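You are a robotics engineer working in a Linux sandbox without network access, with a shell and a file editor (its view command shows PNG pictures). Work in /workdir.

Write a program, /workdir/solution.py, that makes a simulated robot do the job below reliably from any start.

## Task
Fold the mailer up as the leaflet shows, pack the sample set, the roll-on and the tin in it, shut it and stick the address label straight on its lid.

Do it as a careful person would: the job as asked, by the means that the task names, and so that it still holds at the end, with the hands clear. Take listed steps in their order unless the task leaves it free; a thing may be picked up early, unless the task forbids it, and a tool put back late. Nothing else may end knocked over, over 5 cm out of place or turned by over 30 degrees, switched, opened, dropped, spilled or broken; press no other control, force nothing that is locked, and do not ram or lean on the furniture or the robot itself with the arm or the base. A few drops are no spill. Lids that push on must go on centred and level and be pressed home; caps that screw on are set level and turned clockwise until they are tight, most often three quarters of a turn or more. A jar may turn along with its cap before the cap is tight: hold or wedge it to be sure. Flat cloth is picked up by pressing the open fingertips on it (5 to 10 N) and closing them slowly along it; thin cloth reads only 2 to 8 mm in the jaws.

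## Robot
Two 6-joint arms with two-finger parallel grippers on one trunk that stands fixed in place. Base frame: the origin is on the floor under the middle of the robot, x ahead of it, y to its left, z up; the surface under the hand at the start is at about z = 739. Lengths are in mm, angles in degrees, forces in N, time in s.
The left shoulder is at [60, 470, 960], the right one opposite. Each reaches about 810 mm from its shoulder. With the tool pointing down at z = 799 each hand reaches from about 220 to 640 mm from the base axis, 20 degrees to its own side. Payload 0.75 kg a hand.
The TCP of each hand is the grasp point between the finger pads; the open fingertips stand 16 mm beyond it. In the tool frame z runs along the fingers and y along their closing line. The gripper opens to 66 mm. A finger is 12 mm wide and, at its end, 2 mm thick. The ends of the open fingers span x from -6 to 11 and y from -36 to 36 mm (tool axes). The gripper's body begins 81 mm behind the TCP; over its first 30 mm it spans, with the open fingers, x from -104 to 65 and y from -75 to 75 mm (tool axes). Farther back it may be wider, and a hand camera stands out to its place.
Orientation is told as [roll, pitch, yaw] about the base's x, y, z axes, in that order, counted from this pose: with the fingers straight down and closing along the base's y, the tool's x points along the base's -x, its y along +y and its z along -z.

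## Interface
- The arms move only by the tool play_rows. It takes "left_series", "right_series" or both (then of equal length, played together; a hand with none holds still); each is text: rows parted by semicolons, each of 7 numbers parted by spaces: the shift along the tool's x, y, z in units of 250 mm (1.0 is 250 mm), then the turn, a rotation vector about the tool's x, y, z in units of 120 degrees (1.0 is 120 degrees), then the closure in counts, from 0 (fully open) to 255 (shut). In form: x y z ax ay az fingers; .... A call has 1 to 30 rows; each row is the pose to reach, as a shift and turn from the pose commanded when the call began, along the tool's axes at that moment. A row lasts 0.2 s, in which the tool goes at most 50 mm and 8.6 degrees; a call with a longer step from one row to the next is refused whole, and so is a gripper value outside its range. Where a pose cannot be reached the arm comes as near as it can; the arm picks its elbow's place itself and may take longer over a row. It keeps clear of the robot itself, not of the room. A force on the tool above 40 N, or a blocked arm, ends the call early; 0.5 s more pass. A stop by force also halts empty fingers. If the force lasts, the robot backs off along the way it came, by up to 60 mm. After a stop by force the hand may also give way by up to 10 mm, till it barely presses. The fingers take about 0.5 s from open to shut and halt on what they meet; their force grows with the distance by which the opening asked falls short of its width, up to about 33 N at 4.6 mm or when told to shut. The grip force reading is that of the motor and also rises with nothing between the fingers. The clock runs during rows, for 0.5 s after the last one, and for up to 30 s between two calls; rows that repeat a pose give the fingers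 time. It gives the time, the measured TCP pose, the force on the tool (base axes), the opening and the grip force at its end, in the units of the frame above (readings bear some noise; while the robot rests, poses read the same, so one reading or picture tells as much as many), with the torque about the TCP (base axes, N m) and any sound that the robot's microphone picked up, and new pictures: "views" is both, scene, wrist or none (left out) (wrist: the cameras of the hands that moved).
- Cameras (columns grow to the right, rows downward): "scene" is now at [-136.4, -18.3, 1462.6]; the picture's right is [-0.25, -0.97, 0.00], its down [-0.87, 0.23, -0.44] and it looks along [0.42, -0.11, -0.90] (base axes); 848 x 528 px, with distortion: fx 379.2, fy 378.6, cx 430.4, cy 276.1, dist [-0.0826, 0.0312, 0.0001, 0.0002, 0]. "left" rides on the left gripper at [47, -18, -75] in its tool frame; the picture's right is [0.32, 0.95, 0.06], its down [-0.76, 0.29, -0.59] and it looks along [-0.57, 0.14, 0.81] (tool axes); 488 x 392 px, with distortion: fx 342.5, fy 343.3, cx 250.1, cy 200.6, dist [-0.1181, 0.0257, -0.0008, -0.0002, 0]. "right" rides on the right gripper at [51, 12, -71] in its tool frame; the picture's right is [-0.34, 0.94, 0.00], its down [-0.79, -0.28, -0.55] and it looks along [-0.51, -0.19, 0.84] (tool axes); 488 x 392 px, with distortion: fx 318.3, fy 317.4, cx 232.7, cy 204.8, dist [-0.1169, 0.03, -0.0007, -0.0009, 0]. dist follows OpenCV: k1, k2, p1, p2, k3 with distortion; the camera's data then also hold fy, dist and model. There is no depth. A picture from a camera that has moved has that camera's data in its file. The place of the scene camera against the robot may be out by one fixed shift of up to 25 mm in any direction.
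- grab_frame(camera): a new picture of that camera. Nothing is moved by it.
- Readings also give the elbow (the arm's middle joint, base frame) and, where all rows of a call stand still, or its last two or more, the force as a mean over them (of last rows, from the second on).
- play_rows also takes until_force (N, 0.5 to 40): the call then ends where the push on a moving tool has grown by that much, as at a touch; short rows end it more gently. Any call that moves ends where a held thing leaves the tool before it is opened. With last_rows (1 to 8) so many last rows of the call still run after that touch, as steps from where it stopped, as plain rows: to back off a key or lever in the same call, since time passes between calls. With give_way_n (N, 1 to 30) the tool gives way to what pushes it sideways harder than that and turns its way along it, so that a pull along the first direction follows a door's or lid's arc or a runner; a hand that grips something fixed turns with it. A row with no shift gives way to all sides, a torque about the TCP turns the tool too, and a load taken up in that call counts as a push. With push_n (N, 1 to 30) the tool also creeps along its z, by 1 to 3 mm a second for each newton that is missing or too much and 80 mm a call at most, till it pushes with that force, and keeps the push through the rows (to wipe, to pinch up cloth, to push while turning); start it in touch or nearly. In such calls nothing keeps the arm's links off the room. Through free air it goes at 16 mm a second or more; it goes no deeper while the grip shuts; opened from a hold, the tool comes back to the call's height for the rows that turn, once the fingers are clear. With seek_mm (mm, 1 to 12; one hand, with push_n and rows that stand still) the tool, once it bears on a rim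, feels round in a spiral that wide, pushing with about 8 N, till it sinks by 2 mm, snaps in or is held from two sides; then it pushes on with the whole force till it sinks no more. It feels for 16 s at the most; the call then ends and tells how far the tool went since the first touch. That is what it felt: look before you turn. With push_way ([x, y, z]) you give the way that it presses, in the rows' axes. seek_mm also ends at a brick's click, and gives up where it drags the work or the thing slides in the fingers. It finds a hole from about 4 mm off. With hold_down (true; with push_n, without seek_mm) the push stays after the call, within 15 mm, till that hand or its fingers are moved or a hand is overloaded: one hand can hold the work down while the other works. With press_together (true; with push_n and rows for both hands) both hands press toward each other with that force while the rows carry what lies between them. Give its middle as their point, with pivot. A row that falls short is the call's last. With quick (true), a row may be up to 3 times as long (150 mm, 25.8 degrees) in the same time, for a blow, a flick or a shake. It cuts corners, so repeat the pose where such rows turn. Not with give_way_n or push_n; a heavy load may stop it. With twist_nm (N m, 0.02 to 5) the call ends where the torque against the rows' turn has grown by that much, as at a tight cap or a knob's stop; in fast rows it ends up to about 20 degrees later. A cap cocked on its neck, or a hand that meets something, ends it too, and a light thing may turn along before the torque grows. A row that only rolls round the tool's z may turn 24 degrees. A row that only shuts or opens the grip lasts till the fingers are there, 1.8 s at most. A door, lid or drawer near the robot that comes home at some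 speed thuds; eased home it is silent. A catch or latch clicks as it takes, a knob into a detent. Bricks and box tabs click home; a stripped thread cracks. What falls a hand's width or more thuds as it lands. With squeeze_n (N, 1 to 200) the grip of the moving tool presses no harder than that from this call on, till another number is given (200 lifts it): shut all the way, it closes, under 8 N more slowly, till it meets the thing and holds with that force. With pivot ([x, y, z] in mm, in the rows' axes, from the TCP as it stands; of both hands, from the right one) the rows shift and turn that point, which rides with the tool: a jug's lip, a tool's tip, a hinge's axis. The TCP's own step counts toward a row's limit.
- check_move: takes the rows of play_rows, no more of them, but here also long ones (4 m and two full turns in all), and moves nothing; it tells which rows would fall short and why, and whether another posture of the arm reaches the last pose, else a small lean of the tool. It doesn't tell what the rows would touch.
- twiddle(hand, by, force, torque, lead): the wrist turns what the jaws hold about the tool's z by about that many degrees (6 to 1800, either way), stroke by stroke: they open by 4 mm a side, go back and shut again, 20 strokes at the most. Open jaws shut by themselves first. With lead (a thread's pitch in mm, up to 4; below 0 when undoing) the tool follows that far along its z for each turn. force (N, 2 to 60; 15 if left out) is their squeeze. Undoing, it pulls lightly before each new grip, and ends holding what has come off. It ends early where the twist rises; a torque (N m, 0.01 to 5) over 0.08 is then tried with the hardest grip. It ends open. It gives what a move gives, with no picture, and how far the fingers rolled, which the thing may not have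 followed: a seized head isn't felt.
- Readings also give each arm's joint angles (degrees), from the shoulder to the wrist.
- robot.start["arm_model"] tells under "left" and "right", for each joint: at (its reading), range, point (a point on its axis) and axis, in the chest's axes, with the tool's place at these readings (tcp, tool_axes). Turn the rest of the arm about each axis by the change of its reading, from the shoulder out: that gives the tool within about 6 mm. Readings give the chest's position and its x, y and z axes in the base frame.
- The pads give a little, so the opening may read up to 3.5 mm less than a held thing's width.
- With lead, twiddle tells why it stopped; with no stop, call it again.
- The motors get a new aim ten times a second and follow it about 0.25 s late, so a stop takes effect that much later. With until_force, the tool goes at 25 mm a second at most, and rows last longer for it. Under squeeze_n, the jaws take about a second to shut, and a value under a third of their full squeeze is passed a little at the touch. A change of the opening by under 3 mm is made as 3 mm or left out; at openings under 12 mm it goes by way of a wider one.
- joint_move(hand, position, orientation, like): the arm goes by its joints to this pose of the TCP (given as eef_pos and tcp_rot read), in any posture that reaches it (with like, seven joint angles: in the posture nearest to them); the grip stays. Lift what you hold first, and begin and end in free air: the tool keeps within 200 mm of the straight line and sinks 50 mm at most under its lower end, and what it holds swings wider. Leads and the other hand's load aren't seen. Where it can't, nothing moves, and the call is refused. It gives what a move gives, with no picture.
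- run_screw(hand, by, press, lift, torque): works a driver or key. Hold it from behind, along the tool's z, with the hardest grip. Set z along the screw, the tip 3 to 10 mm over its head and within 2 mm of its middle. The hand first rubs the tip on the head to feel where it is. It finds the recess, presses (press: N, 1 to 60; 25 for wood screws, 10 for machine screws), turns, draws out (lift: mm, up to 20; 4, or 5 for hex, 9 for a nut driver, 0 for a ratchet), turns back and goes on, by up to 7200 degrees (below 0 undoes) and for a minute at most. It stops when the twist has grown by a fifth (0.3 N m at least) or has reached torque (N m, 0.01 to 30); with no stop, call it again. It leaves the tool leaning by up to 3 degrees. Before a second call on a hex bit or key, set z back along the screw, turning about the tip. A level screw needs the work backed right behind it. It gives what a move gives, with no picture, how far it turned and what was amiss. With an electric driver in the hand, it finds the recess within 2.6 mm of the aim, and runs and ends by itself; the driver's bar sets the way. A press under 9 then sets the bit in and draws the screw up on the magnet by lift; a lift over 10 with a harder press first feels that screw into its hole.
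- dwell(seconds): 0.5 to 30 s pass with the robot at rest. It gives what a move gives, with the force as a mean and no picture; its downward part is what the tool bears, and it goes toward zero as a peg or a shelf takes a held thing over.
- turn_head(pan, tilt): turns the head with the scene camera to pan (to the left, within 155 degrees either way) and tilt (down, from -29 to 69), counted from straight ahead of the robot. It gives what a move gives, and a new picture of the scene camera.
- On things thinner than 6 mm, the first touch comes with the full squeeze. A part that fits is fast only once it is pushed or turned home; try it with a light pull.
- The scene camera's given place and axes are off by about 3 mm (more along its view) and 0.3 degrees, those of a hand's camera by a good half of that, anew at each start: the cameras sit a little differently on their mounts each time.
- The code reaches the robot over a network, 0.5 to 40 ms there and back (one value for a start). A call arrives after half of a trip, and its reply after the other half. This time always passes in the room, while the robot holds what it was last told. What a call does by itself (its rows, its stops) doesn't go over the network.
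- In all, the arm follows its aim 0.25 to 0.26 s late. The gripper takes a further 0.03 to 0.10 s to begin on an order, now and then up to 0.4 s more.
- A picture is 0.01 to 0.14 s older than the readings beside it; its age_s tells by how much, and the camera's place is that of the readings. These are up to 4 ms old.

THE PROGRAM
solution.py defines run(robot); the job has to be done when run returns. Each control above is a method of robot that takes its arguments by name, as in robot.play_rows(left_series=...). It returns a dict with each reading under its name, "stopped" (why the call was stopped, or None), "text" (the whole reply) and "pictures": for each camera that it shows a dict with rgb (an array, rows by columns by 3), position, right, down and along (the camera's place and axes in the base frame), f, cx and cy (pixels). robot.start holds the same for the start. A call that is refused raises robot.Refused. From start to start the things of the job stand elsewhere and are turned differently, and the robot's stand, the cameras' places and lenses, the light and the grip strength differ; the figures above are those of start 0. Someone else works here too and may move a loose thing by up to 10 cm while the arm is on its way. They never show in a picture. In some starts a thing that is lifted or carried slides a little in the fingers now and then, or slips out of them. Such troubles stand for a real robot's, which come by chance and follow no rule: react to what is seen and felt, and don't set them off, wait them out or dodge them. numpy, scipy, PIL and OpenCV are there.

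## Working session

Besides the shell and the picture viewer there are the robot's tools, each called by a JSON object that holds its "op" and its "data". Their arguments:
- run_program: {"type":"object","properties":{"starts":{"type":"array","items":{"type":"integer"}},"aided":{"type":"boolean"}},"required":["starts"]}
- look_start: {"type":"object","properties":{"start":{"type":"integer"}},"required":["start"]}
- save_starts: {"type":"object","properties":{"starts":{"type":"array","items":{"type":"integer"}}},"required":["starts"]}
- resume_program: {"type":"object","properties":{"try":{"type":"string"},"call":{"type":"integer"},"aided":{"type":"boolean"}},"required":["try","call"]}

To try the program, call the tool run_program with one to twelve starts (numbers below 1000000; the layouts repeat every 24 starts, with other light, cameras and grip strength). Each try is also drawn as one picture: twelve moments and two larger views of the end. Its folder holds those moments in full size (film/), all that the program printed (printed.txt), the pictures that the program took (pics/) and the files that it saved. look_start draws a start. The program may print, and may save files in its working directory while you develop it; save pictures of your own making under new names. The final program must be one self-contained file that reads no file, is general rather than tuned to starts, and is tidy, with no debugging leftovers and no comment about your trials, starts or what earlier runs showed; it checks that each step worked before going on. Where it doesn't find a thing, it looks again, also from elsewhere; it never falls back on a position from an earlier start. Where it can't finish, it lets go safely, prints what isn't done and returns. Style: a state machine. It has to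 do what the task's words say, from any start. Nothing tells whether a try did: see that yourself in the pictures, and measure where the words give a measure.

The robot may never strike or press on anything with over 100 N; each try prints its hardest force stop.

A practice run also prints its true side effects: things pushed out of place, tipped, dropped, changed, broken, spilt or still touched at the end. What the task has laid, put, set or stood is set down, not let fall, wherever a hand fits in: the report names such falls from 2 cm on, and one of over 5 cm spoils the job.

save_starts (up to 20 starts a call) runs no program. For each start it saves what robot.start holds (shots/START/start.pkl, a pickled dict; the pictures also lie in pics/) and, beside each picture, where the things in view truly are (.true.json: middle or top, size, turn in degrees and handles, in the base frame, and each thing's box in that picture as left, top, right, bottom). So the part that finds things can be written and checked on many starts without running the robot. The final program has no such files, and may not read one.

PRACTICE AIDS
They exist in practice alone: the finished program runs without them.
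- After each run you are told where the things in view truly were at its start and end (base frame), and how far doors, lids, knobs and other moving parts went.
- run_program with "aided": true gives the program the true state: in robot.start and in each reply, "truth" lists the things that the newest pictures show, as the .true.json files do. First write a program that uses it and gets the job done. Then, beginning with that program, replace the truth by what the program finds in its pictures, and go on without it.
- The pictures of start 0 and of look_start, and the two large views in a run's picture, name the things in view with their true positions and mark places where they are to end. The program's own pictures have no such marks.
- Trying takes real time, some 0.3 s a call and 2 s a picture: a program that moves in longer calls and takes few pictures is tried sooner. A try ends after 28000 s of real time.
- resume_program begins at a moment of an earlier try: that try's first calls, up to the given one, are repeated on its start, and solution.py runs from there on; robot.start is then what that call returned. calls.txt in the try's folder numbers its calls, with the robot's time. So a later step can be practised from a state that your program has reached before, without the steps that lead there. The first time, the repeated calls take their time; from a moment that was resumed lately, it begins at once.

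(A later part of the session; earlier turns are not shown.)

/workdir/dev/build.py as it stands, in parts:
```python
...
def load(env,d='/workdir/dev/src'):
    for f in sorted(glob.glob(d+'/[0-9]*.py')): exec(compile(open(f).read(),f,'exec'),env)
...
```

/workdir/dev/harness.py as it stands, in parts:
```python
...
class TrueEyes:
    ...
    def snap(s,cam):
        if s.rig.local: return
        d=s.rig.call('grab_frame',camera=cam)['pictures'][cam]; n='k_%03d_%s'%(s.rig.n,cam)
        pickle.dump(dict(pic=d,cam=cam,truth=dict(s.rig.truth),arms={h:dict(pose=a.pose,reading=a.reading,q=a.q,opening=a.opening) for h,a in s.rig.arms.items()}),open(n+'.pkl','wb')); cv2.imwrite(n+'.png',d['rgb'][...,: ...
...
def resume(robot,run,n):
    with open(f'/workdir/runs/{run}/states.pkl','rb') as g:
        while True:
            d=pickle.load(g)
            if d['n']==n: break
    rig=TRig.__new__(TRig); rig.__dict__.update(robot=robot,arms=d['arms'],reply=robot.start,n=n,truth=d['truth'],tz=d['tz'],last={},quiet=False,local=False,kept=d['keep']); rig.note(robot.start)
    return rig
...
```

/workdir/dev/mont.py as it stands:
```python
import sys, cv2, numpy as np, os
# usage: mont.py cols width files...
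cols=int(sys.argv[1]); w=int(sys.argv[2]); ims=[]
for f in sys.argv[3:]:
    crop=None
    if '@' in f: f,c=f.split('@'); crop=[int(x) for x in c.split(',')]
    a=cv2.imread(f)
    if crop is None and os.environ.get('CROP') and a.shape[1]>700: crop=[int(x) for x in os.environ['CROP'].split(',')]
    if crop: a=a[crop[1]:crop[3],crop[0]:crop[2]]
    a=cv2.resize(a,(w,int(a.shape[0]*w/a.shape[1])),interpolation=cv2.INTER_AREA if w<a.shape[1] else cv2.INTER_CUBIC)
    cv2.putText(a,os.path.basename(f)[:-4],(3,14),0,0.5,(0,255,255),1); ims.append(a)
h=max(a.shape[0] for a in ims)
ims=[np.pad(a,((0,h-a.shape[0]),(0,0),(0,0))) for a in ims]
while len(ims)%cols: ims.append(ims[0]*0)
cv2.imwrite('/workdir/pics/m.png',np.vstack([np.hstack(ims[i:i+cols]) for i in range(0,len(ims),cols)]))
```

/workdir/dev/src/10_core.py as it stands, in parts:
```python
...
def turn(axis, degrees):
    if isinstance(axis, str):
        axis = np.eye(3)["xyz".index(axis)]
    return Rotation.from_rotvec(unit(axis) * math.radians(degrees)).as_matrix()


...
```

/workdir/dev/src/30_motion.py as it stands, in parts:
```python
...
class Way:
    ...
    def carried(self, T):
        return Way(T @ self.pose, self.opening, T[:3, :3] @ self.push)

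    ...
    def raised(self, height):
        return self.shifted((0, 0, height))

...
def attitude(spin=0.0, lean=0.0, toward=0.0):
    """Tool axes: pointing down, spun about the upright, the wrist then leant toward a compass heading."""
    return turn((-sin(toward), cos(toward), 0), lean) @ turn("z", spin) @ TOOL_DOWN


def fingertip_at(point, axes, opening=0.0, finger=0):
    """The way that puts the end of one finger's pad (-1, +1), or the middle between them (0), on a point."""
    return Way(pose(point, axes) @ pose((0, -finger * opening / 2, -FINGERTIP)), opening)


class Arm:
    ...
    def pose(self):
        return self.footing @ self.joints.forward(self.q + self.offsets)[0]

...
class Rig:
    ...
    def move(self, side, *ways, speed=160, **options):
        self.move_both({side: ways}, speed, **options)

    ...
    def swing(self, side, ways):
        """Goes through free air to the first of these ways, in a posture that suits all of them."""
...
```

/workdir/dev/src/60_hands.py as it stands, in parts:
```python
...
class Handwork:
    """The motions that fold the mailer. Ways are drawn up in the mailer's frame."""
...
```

View /workdir/pics/m.png

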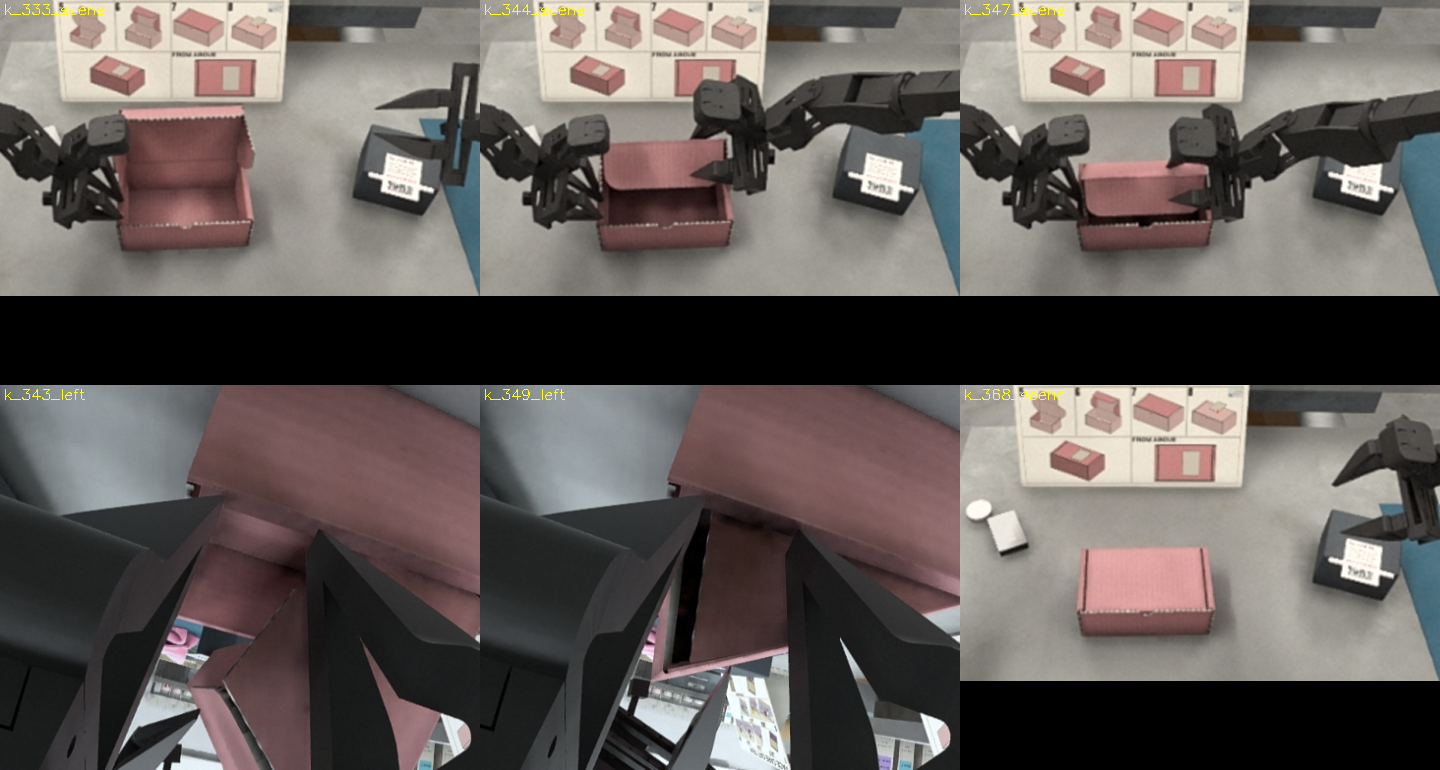

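```bash
cd /workdir/dev && cat > exp.py <<'E'
rig=resume(robot,'047_start0',365); H=Handwork(rig,TrueEyes(rig)); O=H.eyes.observe
a=rig.arms['right']; l=rig.arms['left']
for n in ('address label','label feeder'): print(rig.truth[n])
print([n for n in rig.truth if 'mailer' not in n])
t=rig.truth['address label']; L=pose(vec(*t['centre'])-(0,0,rig.tz),turn('z',t['yaw']+90))
for p,ax in (((-40,0,50),attitude(180,15,180)),((-40,0,25),attitude(-90,55,180)),((-30,50,20),attitude(-90,45,90))):
    w=fingertip_at(p,ax,66).carried(L)
    try:
        rig.swing('right',[w.raised(100),w]); rig.move('right',w); H.eyes.snap('right'); rig.move('right',w.raised(100))
    except Trouble as e: print(e)
E
cat ../shots/0/*scene.true.json | python3 -c "
import json,sys
for t in json.load(sys.stdin):
    if 'mailer' not in t['name'] or 'goal' in str(t): print(t)" 2>&1 | cut -c1-400; ls ../shots/0
```

```text
Traceback (most recent call last):
  File "<string>", line 3, in <module>
    for t in json.load(sys.stdin):
             ~~~~~~~~~^^^^^^^^^^^
json.decoder.JSONDecodeError: Expecting value: line 1 column 1 (char 0)
pics
start.pklcat: '../shots/0/*scene.true.json': No such file or directory
```

{"op": "resume_program", "data": {"try": "047_start0", "call": 365, "aided": true}}

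```text
start 0: the program ran to its end; ended at 606 s after 14 calls; force stops 0; side effects: none; picture: runs/048_start0/film.png
truly, at the start (base frame, mm): mailer middle [309.0, -64.0, 741.0], turned -104.0 degrees; sample set middle [464.0, 198.0, 747.0], turned 57.0 degrees; mailer inside top [313.0, -65.0, 742.0], turned -104.0 degrees; roll-on middle [317.0, 266.0, 748.0], turned -45.0 degrees; tin middle [563.0, 298.0, 747.0], turned 45.0 degrees; address label middle [395.0, -345.0, 815.0], turned -109.0 degrees; mailer left inner wall middle [359.0, 141.0, 741.0], turned to 0.0 degrees (shut 90.0, open 0.0); mailer left wall top middle [350.0, 104.0, 741.0], turned to 0.0 degrees (shut 90.0, open 0.0); mailer back wall middle [401.0, -86.0, 741.0], turned to -0.0 degrees (shut 90.0, open 0.0); mailer right back ear middle [370.0, -204.0, 741.0], turned to 0.0 degrees (shut 90.0, open 0.0); mailer right outer wall middle [277.0, -194.0, 741.0], turned to -0.0 degrees (shut 90.0, open 0.0); mailer left outer wall middle [341.0, 66.0, 741.0], turned to -0.0 degrees (shut 90.0, open 0.0); mailer right wall top middle [268.0, -232.0, 741.0], turned to 0.0 degrees (shut 90.0, open 0.0); mailer front wall middle [217.0, -41.0, 741.0], turned to 0.0 degrees (shut 90.0, open 0.0); mailer lid middle [491.0, -108.0, 741.0], turned to -0.0 degrees (shut 90.0, open 0.0); mailer left back ear middle [428.0, 32.0, 741.0], turned to 0.0 degrees (shut 90.0, open 0.0)
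truly, at the end (base frame, mm): mailer middle [365.0, -7.0, 741.0], turned -88.0 degrees; sample set middle [511.0, 237.0, 747.0], turned 24.0 degrees; mailer inside top [369.0, -7.0, 742.0], turned -88.0 degrees; roll-on middle [315.0, 326.0, 748.0], turned 15.0 degrees; tin middle [563.0, 298.0, 747.0], turned 45.0 degrees; address label middle [395.0, -345.0, 815.0], turned -109.0 degrees; label feeder middle [436.0, -359.0, 777.0], turned -109.0 degrees; mailer right wall top middle [368.0, -102.0, 812.0], turned to 93.8 degrees (shut 90.0, open 0.0); mailer left wall top middle [362.0, 88.0, 812.0], turned to 83.8 degrees (shut 90.0, open 0.0); mailer right outer wall middle [368.0, -105.0, 777.0], turned to 89.6 degrees (shut 90.0, open 0.0); mailer right inner wall middle [367.0, -98.0, 776.0], turned to 85.6 degrees (shut 90.0, open 0.0); mailer left outer wall middle [362.0, 92.0, 777.0], turned to 89.6 degrees (shut 90.0, open 0.0); mailer left inner wall middle [362.0, 85.0, 778.0], turned to 95.6 degrees (shut 90.0, open 0.0); mailer lid middle [365.0, -7.0, 809.0], turned to 91.2 degrees (shut 90.0, open 0.0); mailer front wall middle [305.0, -8.0, 776.0], turned to 89.3 degrees (shut 90.0, open 0.0); face cloth middle [332.0, -625.0, 765.0], its own corners [[304.0, -567.0, 744.0], [364.0, -664.0, 747.0], [397.0, -727.0, 744.0], [369.0, -579.0, 776.0]], 23% lying open
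truly, parts that move: mailer left inner wall turns from 90 (shut) to 0 (open) degrees: 0 at the start, 0 to 95.7 on the way, 95.6 at the end; mailer left wall top turns from 90 (shut) to 0 (open) degrees: 0 at the start, 0 to 83.8 on the way, 83.8 at the end; mailer back wall turns from 90 (shut) to 0 (open) degrees: -0 at the start, -0 to 91.1 on the way, 91.1 at the end; mailer right back ear turns from 90 (shut) to 0 (open) degrees: 0 at the start, 0 to 0 on the way, 0 at the end; mailer right outer wall turns from 90 (shut) to 0 (open) degrees: -0 at the start, -0 to 90.1 on the way, 89.6 at the end; mailer left outer wall turns from 90 (shut) to 0 (open) degrees: -0 at the start, -0 to 90.3 on the way, 89.6 at the end; mailer right wall top turns from 90 (shut) to 0 (open) degrees: 0 at the start, 0 to 94.8 on the way, 93.8 at the end; mailer front wall turns from 90 (shut) to 0 (open) degrees: 0 at the start, 0 to 89.5 on the way, 89.3 at the end
```

```bash
cd /workdir && cat $(dev/last)/out.txt | grep -v '^  ' | cut -c1-420; cd dev; python3 mont.py 2 730 $(./last)/k_*right.png $(./last)/k_366_scene.png@320,110,540,230
```

```text
{'name': 'address label', 'centre': [395.0, -345.0, 815.0], 'size': [56.0, 80.0, 0.0], 'yaw': -109.0, 'tilt': 0, 'foot_top_z': [814.0, 815.0]}
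{'name': 'label feeder', 'centre': [436.0, -359.0, 777.0], 'size': [120.0, 118.0, 75.0], 'yaw': -109.0, 'tilt': 0, 'foot_top_z': [739.0, 814.0]}
['sample set', 'roll-on', 'tin', 'address label', 'label feeder', 'face cloth']

367 591s <module>:10 (365 -7 0 y2.0 t0) fw:89 bw:91 lid:91 tf:88 low:90 lwt:84 liw:96 lfe:90 lbe:90 llw:89 row:90 rwt:94 riw:86 rfe:90 rbe:90 rlw:89 q 32,-12,119,-12,61,-121
368 593s <module>:10  [R lag 1,0,0 F 0,-1,2 o66]
370 594s <module>:10  [R lag 0,2,2 F 0,-1,-3 o66]
371 596s <module>:10  q 57,-10,141,-68,56,-146
372 597s <module>:10  [R lag -1,1,0 F 0,1,2 o66]
374 599s <module>:10  [R lag 0,0,0 F 1,-1,-4 o66]
375 603s <module>:10  q 42,30,79,-21,108,152
376 605s <module>:10  [R lag 0,-2,0 F 0,1,2 o66]
378 606s <module>:10  [R lag 1,0,1 F -1,1,-3 o66]
```

View /workdir/pics/m.png

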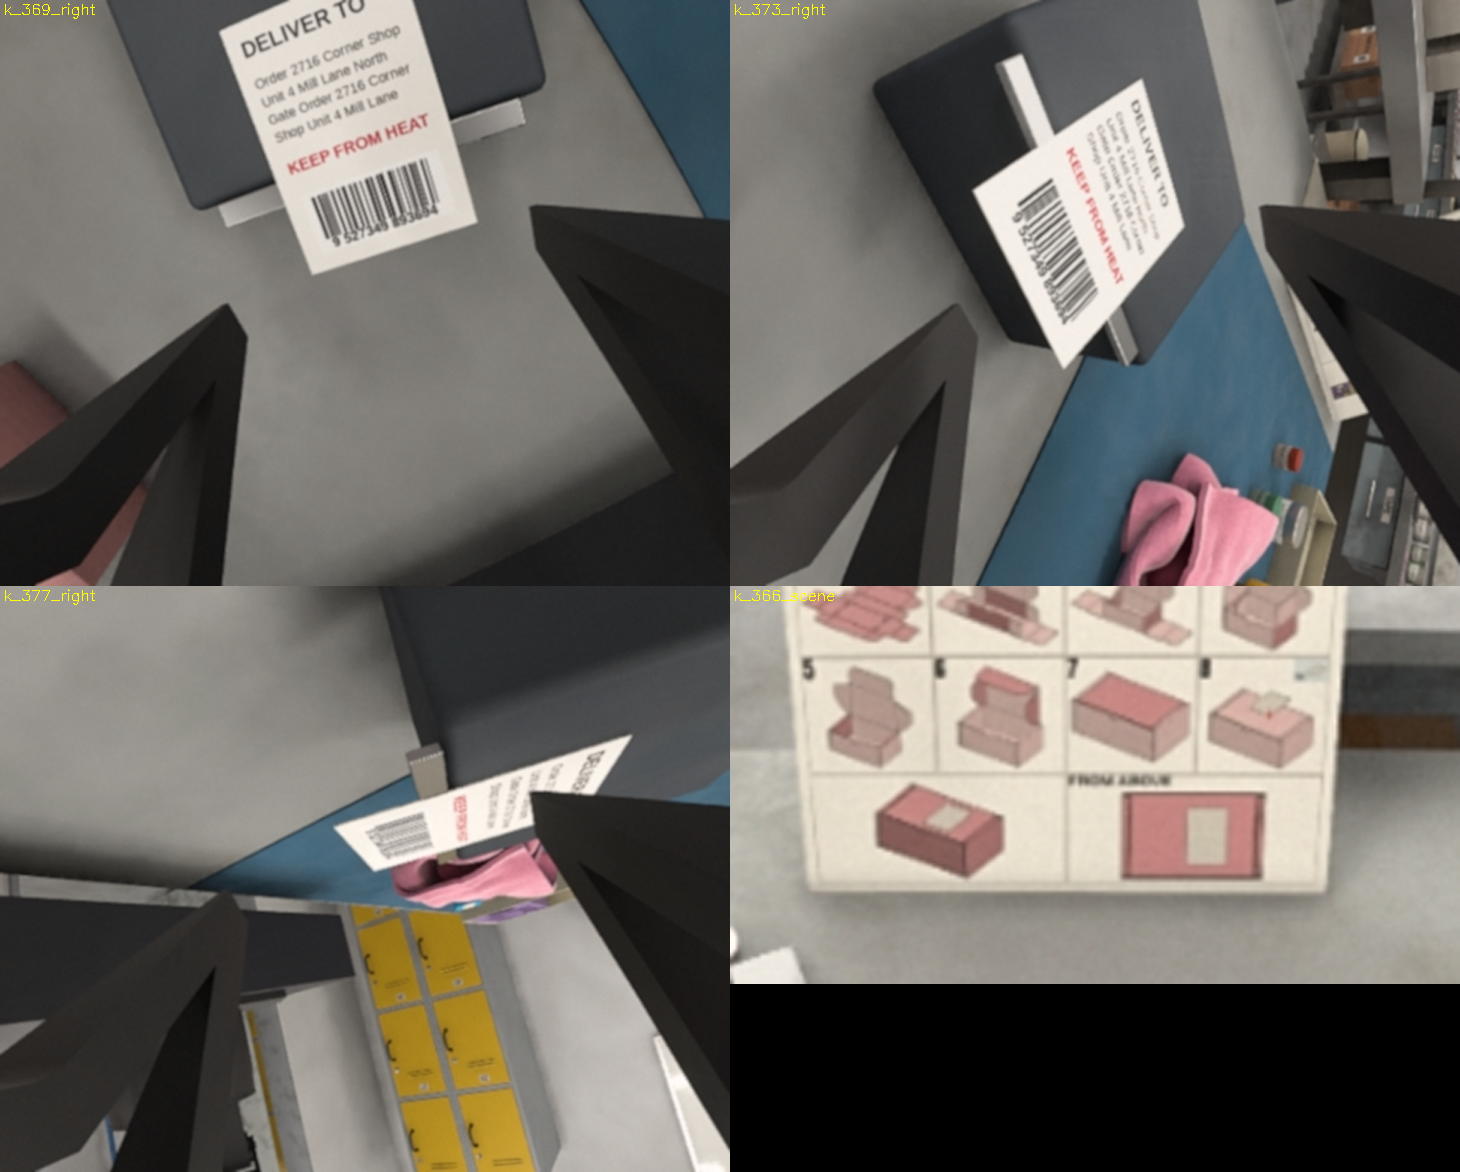

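```bash
cd /workdir; ls; ls dev dev/src; wc -l dev/src/*.py
```

```text
dev
pics
runs
shots
solution.py
start0
dev:
S.py
__pycache__
blank.py
build.py
cal0.pkl
clr.py
core.py
crop.py
d1.py
d2.py
d3.py
des.py
ed.py
exp.py
harness.py
l0.py
l1.py
lab.py
last
loader.py
mont.py
o1
o2
old_hands3.py
p2.sh
pre1.py
q1.py
q2.py
q3.py
q4.py
sim.py
src
t1.py
t2.py
t3.py
t4.py
t5.py
t6.py
t7.py
t8.py
top.py

dev/src:
10_core.py
20_mailer.py
30_motion.py
60_hands.py
  174 dev/src/10_core.py
   81 dev/src/20_mailer.py
  233 dev/src/30_motion.py
  352 dev/src/60_hands.py
  840 total
```

```bash
cd /workdir/dev; cat src/10_core.py src/20_mailer.py
```

```text
import math
import re
from dataclasses import dataclass, field, replace

import cv2
import numpy as np
from scipy.ndimage import map_coordinates
from scipy.optimize import least_squares
from scipy.spatial.transform import Rotation

SIDES = {"left": 1, "right": -1}
TOOL_DOWN = np.diag([-1.0, 1.0, -1.0])
OTHER = {"left": "right", "right": "left"}
FULL_OPENING = 66.0
FINGERTIP = 16.0


# ---------------------------------------------------------------- geometry

def vec(*values):
    return np.array(values, float)


def unit(v):
    v = np.asarray(v, float)
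    return v / np.linalg.norm(v)


def turn(axis, degrees):
    if isinstance(axis, str):
        axis = np.eye(3)["xyz".index(axis)]
    return Rotation.from_rotvec(unit(axis) * math.radians(degrees)).as_matrix()


def pose(position=(0, 0, 0), axes=None):
    T = np.eye(4)
    T[:3, 3] = position
    if axes is not None:
        T[:3, :3] = axes
    return T


def inverse(T):
    return pose(-T[:3, :3].T @ T[:3, 3], T[:3, :3].T)


def apply(T, points):
    return np.asarray(points, float) @ T[:3, :3].T + T[:3, 3]


def rotvec(R):
    return Rotation.from_matrix(R).as_rotvec(degrees=True)


def from_rotvec(v):
    return Rotation.from_rotvec(v, degrees=True).as_matrix()


def blend(A, B, t):
    swing = rotvec(A[:3, :3].T @ B[:3, :3])
    return pose(A[:3, 3] * (1 - t) + B[:3, 3] * t, A[:3, :3] @ from_rotvec(swing * t))


def gap(A, B):
    """Distance (mm) and angle (degrees) between two poses."""
    return np.linalg.norm(A[:3, 3] - B[:3, 3]), np.linalg.norm(rotvec(A[:3, :3].T @ B[:3, :3]))


def wrap(degrees, period=360.0):
    return (degrees + period / 2) % period - period / 2


def sin(degrees):
    return math.sin(math.radians(degrees))


def cos(degrees):
    return math.cos(math.radians(degrees))


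def heading(direction):
    return math.degrees(math.atan2(direction[1], direction[0]))


def steps(first, last, step):
    return np.linspace(first, last, max(2, math.ceil(abs(last - first) / step) + 1))


def read_pose(reply, side):
    axes = Rotation.from_euler("xyz", reply[side + "_tcp_rot"], degrees=True).as_matrix()
    return pose(reply[side + "_eef_pos"], axes @ TOOL_DOWN)


class Picture:
    """One camera picture with its lens and its place."""

    def __init__(self, data):
        self.rgb = np.ascontiguousarray(data["rgb"], dtype=np.uint8)
        self.K = np.array([[data["f"], 0, data["cx"]], [0, data.get("fy", data["f"]), data["cy"]], [0, 0, 1.0]])
        self.dist = np.array(data.get("dist", np.zeros(5)), float)
        axes = np.column_stack([data["right"], data["down"], data["along"]])
        self.T = pose(data["position"], Rotation.from_matrix(axes).as_matrix())

    def project(self, points, T=None):
        p = apply(inverse(self.T if T is None else T), points)
        z = np.maximum(p[..., 2], 1.0)
        x, y = p[..., 0] / z, p[..., 1] / z
        k1, k2, p1, p2, _ = self.dist
        r2 = np.minimum(x * x + y * y, 3.0)
        g = 1 + k1 * r2 + k2 * r2 * r2
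        xd = x * g + 2 * p1 * x * y + p2 * (r2 + 2 * x * x)
        yd = y * g + p1 * (r2 + 2 * y * y) + 2 * p2 * x * y
        return np.stack([self.K[0, 0] * xd + self.K[0, 2], self.K[1, 1] * yd + self.K[1, 2]], -1)

    def rays(self, pixels):
        pixels = np.asarray(pixels, float)
        stop = (cv2.TERM_CRITERIA_COUNT, 20, 0)
        n = cv2.undistortPointsIter(pixels.reshape(-1, 1, 2), self.K, self.dist, None, None, stop).reshape(-1, 2)
        rays = np.column_stack([n, np.ones(len(n))]) @ self.T[:3, :3].T
        return rays.reshape(pixels.shape[:-1] + (3,))

    def on_level(self, pixels, z):
        rays = self.rays(pixels)
        return self.T[:3, 3] + rays * ((z - self.T[2, 3]) / rays[..., 2:])

    def flatten(self, plane, xs, ys):
        """The picture laid onto the xy plane of a frame (rows follow x), and where it is valid."""
        gx, gy = np.meshgrid(xs, ys, indexing="ij")
        points = apply(plane, np.stack([gx, gy, np.zeros_like(gx)], -1))
        px = self.project(points).astype(np.float32)
        flat = cv2.remap(self.rgb, px[..., 0], px[..., 1], cv2.INTER_LINEAR)
        return flat, self.holds(px) & ((points - self.T[:3, 3]) @ self.T[:3, 2] > 20)

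    def holds(self, px, margin=1):
        h, w = self.rgb.shape[:2]
        return (px[..., 0] >= margin) & (px[..., 0] <= w - 1 - margin) & (px[..., 1] >= margin) & (px[..., 1] <= h - 1 - margin)


class Kinematics:
    """One arm's joints, from the model that the robot gives."""

    def __init__(self, start, side):
        model = start["arm_model"][side]
        chest = pose(start["chest position"], Rotation.from_matrix(np.array(start["chest axes"]).T).as_matrix())
        self.used = [i for i, (lo, hi) in enumerate(model["range"]) if hi > lo]
        self.at = np.array(model["at"])[self.used]
        self.range = np.array(model["range"])[self.used]
        self.points = apply(chest, np.array(model["point"])[self.used])
        self.axes = np.array([unit(chest[:3, :3] @ model["axis"][i]) for i in self.used])
        self.tool = chest @ pose(model["tcp"], Rotation.from_matrix(np.array(model["tool_axes"]).T).as_matrix())

    def forward(self, q):
        """The tool's pose, and each joint's point and axis."""
        M = np.eye(4)
        points, axes = [], []
        for point, axis, angle in zip(self.points, self.axes, np.radians(q - self.at)):
            points.append(apply(M, point))
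            axes.append(M[:3, :3] @ axis)
            R = cv2.Rodrigues(axis * angle)[0]
            M = M @ pose(point - R @ point, R)
        return M @ self.tool, np.array(points), np.array(axes)

    def solve(self, T, q):
        """Joint angles near q for a tool pose, and by how much they miss it."""
        q = np.array(q, float)
        for _ in range(60):
            now, points, axes = self.forward(q)
            miss = np.r_[T[:3, 3] - now[:3, 3], 200 * cv2.Rodrigues(T[:3, :3] @ now[:3, :3].T)[0].ravel()]
            if np.linalg.norm(miss) < 0.05:
                break
            J = np.vstack([np.cross(axes, now[:3, 3] - points).T, 200 * axes.T])
            step = np.degrees(np.linalg.solve(J.T @ J + 30 * np.eye(len(q)), J.T @ miss))
            q = np.clip(q + step * min(1, 20 / np.abs(step).max()), *self.range.T)
        return q, np.linalg.norm(miss)
# ---------------------------------------------------------------- the mailer's shape
# The mailer's own frame has its origin on the table under the middle of the floor,
# x toward the lid, y to the left and z up. Outlines are those of the flat blank.

CARD = 3.0


@dataclass
class Panel:
    parent: str
    hinge: np.ndarray
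    outward: np.ndarray
    outline: np.ndarray

    @property
    def length(self):
        return np.ptp(self.outline @ self.outward[:2])

    @property
    def width(self):
        return np.ptp(self.outline @ self.outward[1::-1])

    def point(self, along, radius):
        """The point of the blank at this place along the crease and this far from it."""
        return np.where(self.outward[:2] == 0, along, (self.hinge + radius * self.outward)[:2])

    def swing(self, degrees):
        R = turn(np.cross(self.outward, (0, 0, 1)), degrees)
        return pose(self.hinge - R @ self.hinge, R)


def make_panels():
    def panel(parent, hinge, outward, outline, mirror=(1, 1)):
        outline = np.array(outline, float) * mirror
        if cv2.contourArea(outline.astype(np.float32), True) < 0:
            outline = outline[::-1]
        return Panel(parent, vec(*vec(*hinge) * mirror, CARD / 2), vec(*vec(*outward) * mirror, 0), outline)

    def across(half):
        return half + [(x, -y) for x, y in half[::-1]]

    def along(half):
        return half + [(-x, y) for x, y in half[::-1]]

    panels = {
        "floor": panel("", (0, 0), (1, 0), across([(-58.8, 98.3), (58.8, 98.3)])),
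        "front wall": panel("floor", (-58.8, 0), (-1, 0), across([(-58.8, 95), (-129.8, 95)])),
        "back wall": panel("floor", (58.8, 0), (1, 0), across([(58.8, 95), (129.8, 95)])),
        "lid": panel("back wall", (129.8, 0), (1, 0), across([(129.8, 87), (244.3, 87)])),
        "tuck flap": panel("lid", (244.3, 0), (1, 0), across([(244.3, 82.4), (290, 82.4), (302.5, 75), (308.8, 61)])),
    }
    ear = [(61.5, 95), (61.5, 150), (112, 150), (127, 123), (127.5, 95)]
    wing = [(242, 87), (216, 149), (181, 149), (166, 139.5), (153, 128.3), (142.7, 116.3), (134.5, 101), (131, 87)]
    for side, s in SIDES.items():
        for name, parent, start, half in (("outer wall", "floor", 98.3, [(60.3, 98.3), (60.3, 169.2)]),
                                          ("wall top", side + " outer wall", 169.2, [(56.5, 169.2), (56.5, 176)]),
                                          ("inner wall", side + " wall top", 176, [(56, 176), (54, 246)])):
            panels[f"{side} {name}"] = panel(parent, (0, start), (0, 1), along(half), (1, s))
        panels[side + " front ear"] = panel("front wall", (61.5, 95), (0, 1), ear, (-1, s))
        panels[side + " back ear"] = panel("back wall", (61.5, 95), (0, 1), ear, (1, s))
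        panels[side + " lid wing"] = panel("lid", (198, 87), (0, 1), wing, (1, s))
    return panels


PANELS = make_panels()


@dataclass
class Mailer:
    """Where the mailer lies and how far each of its creases is folded."""

    place: np.ndarray
    folds: dict = field(default_factory=lambda: dict.fromkeys(PANELS, 0.0))

    def folded(self, changes):
        return Mailer(self.place, {**self.folds, **changes})

    def frame(self, name):
        """Takes points of the flat blank to where this panel now has them."""
        panel = PANELS[name]
        return self.frame(panel.parent) @ panel.swing(self.folds[name]) if panel.parent else self.place
```

```bash
cd /workdir/dev; cat src/30_motion.py
```

```text
# ---------------------------------------------------------------- moving the arms

class Trouble(Exception):
    """A step did not work."""


class Refusal(Trouble):
    """The robot would not take a call."""


@dataclass
class Way:
    """A pose of the TCP, with the opening of the jaws and the force that the tool is to exert there."""

    pose: np.ndarray
    opening: float = 0.0
    push: np.ndarray = field(default_factory=lambda: np.zeros(3))

    def carried(self, T):
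        return Way(T @ self.pose, self.opening, T[:3, :3] @ self.push)

    def shifted(self, shift):
        return Way(pose(shift) @ self.pose, self.opening)

    def raised(self, height):
        return self.shifted((0, 0, height))

    def withdrawn(self, distance):
        return self.shifted(-distance * self.pose[:3, 2])

    def opened(self, opening):
        return replace(self, opening=opening)

    def pushing(self, force):
        return replace(self, push=np.array(force, float))

    def toward(self, other, t):
        return Way(blend(self.pose, other.pose, t), self.opening + (other.opening - self.opening) * t,
                   self.push + (other.push - self.push) * t)


def attitude(spin=0.0, lean=0.0, toward=0.0):
    """Tool axes: pointing down, spun about the upright, the wrist then leant toward a compass heading."""
    return turn((-sin(toward), cos(toward), 0), lean) @ turn("z", spin) @ TOOL_DOWN


def fingertip_at(point, axes, opening=0.0, finger=0):
    """The way that puts the end of one finger's pad (-1, +1), or the middle between them (0), on a point."""
    return Way(pose(point, axes) @ pose((0, -finger * opening / 2, -FINGERTIP)), opening)


class Arm:
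    """One arm. Aims are true poses over the table; commands lead them by the sag and friction of the joints."""

    SAG = vec(0, 0.28, 0.1, 0, 0, 0)
    SAG_PER_LEVER = vec(0, 3.15, 2.45, 3.0, 1.6, 0)
    FRICTION = vec(0.32, 0.02, 0.36, 0.3, 0.2, 0.35)
    FRICTION_PER_LEVER = vec(0, 1.8, 0.75, 0, 0, 0)
    GIVE = vec(0.8, 0.2, 0.28, 0.7, 1.0, 5.0)

    def __init__(self, start, side):
        self.side = side
        self.joints = Kinematics(start, side)
        self.footing = np.eye(4)
        self.offsets = np.zeros(6)
        self.camera_fix = np.eye(4)
        self.read(start)
        self.command = self.reading
        self.aim = Way(self.reading, self.opening)

    def read(self, reply):
        self.reading = read_pose(reply, self.side)
        self.q = self.joints.solve(self.reading, np.array(reply[self.side + "_joint angles"])[self.joints.used])[0]
        self.force = np.array(reply[self.side + "_force"])
        self.opening = reply[self.side + "_opening"]

    @property
    def pose(self):
        return self.footing @ self.joints.forward(self.q + self.offsets)[0]

    @property
    def holding(self):
        """The command that keeps the arm where it is, as after a stop."""
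        return self.joints.forward(self.q + self.lead(self.q, np.zeros(3))[0])[0]

    @property
    def lag(self):
        return self.pose[:3, 3] - self.aim.pose[:3, 3]

    def angles_for(self, T, near):
        q, miss = self.joints.solve(inverse(self.footing) @ T, near + self.offsets)
        return q - self.offsets, miss

    def lead(self, q, push):
        """How far the command has to lead each joint to stand at q, and how much more to move it."""
        tool, points, axes = self.joints.forward(q)
        speeds = np.cross(axes, tool[:3, 3] - points) / 1000
        wrist = np.cross(axes, points[4] - points)[:, 2] / 1000 * (np.arange(6) < 3)
        lever = (wrist + speeds[:, 2]) / 2
        return (self.SAG + self.SAG_PER_LEVER * lever + self.GIVE * (speeds @ push),
                self.FRICTION + self.FRICTION_PER_LEVER * np.abs(lever))

    def commands(self, ways):
        q = self.q
        lead, friction = self.lead(q, self.aim.push)
        sense = np.clip((self.joints.solve(self.command, q)[0] - lead - q) / friction, -1, 1)
        before = self.angles_for(self.aim.pose, q)[0] + lead
        commands = []
        for way in ways:
            q, miss = self.angles_for(way.pose, q)
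            if miss > 2:
                raise Trouble(f"the {self.side} arm does not reach {way.pose[:3, 3].round()}")
            lead, friction = self.lead(q, way.push)
            sense = np.clip(sense + (q + lead - before) / 0.12, -1, 1)
            before = q + lead
            low, high = self.joints.range.T
            commands.append(self.joints.forward(np.clip(before + friction * sense, low + 1, high - 1))[0])
        return commands

    def posture_for(self, ways):
        """The joint angles at the first of these ways from which all of them are followed with the most room."""
        best = (-np.inf, None)
        for wrist in ((0, 50, 0), (0, 50, 120), (0, 50, -120), (0, -40, 0), (0, -40, 120), (0, -40, -120)):
            q = first = self.angles_for(ways[0].pose, vec(45, 35, 85, *wrist))[0]
            room = 20.0
            for way in in_rows({self.side: ways}, {self.side: ways[0]}, 400, 20)[self.side]:
                previous, (q, miss) = q, self.angles_for(way.pose, q)
                low, high = self.joints.range.T
                room = min(room, (q - low).min() - miss, (high - q).min() - miss, 80 - np.abs(q - previous).max())
            if room > 1:
                best = max(best, (room - np.abs(first - self.q).max() / 40, first), key=lambda entry: entry[0])
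        if best[1] is None:
            raise Trouble(f"the {self.side} arm has no posture for {ways[-1].pose[:3, 3].round()}")
        return best[1]


def in_rows(paths, starts, speed, swing=6.5):
    """Cuts the paths of one or both hands, way by way in step, into rows of 0.2 s."""
    rows = {side: [] for side in paths}
    last = dict(starts)
    for i in range(max(map(len, paths.values()))):
        goal = {side: path[min(i, len(path) - 1)] for side, path in paths.items()}
        count = 1
        for side in paths:
            distance, angle = gap(last[side].pose, goal[side].pose)
            count = max(count, math.ceil(distance / (0.2 * speed) - 0.01), math.ceil(angle / swing - 0.01))
        for side in paths:
            rows[side] += [last[side].toward(goal[side], (k + 1) / count) for k in range(count)]
        last = goal
    return rows


class Rig:
    """Both arms, and the calls that move them."""

    def __init__(self, robot):
        self.robot = robot
        self.arms = {side: Arm(robot.start, side) for side in SIDES}
        self.reply = robot.start

    def call(self, control, **arguments):
        try:
            self.reply = getattr(self.robot, control)(**arguments)
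        except self.robot.Refused as refusal:
            raise Refusal(f"{control} was refused: {refusal}") from None
        for side, arm in self.arms.items():
            if side + "_eef_pos" in self.reply:
                arm.read(self.reply)
        return self.reply

    def wait(self, seconds):
        self.call("dwell", seconds=seconds)

    def move(self, side, *ways, speed=160, **options):
        self.move_both({side: ways}, speed, **options)

    def move_both(self, paths, speed=160, **options):
        aims = in_rows(paths, {side: self.arms[side].aim for side in paths}, speed)
        rows = {side: [Way(T, way.opening) for T, way in zip(self.arms[side].commands(ways), ways)] for side, ways in aims.items()}
        while all(rows.values()):
            rows = in_rows(rows, {side: Way(self.arms[side].command, self.arms[side].aim.opening) for side in paths}, 240, 8.4)
            done = self.play({side: ways[:30] for side, ways in rows.items()}, options)
            rows = {side: ways[done:] for side, ways in rows.items()}
        for side, ways in aims.items():
            self.arms[side].aim = ways[-1]

    def play(self, rows, options):
        """Plays rows of commands and tells how many were played; card sliding out of the jaws only interrupts them."""
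        series = {}
        for side, ways in rows.items():
            lines = []
            for way in ways:
                step = inverse(self.arms[side].command) @ way.pose
                numbers = np.r_[step[:3, 3] / 250, rotvec(step[:3, :3]) / 120]
                closure = round(255 * (1 - np.clip(way.opening / FULL_OPENING, 0, 1)))
                lines.append(" ".join(f"{number:.6f}" for number in numbers) + f" {closure}")
            series[side + "_series"] = ";".join(lines)
        reply = self.call("play_rows", **series, **options)
        stopped = reply["stopped"] or next((key for key in reply if "out of reach" in key), None)
        row = re.search(r"stopped in row (\d+)", stopped or "")
        done = min(int(row[1]), len(lines)) if row else len(lines)
        for side, ways in rows.items():
            arm = self.arms[side]
            arm.command = arm.holding if stopped else ways[-1].pose
            arm.aim = Way(arm.pose, ways[done - 1].opening)
        if stopped and "left the tool" not in stopped:
            raise Trouble(f"the move was stopped: {stopped}")
        return done

    def swing(self, side, ways):
        """Goes through free air to the first of these ways, in a posture that suits all of them."""
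        arm = self.arms[side]
        start, goal = arm.q, arm.posture_for(ways)
        try:
            self.move_joints(side, goal)
        except Refusal:
            for share in (0.3, 0.7, 1.0):
                self.move_joints(side, start + share * (goal - start))
        arm.aim = Way(ways[0].pose, arm.aim.opening)

    def move_joints(self, side, q):
        arm = self.arms[side]
        q = np.clip(q + arm.lead(q, np.zeros(3))[0], *(arm.joints.range + (1, -1)).T)
        command = arm.joints.forward(q)[0]
        like = np.zeros(7)
        like[arm.joints.used] = q
        orientation = Rotation.from_matrix(command[:3, :3] @ TOOL_DOWN).as_euler("xyz", degrees=True)
        reply = self.call("joint_move", hand=side, position=command[:3, 3].tolist(), orientation=orientation.tolist(),
                          like=like.tolist())
        arm.command = arm.holding if reply["stopped"] else command
        arm.aim = Way(arm.pose, arm.aim.opening)
        if reply["stopped"]:
            raise Trouble(f"the move was stopped: {reply['stopped']}")
```

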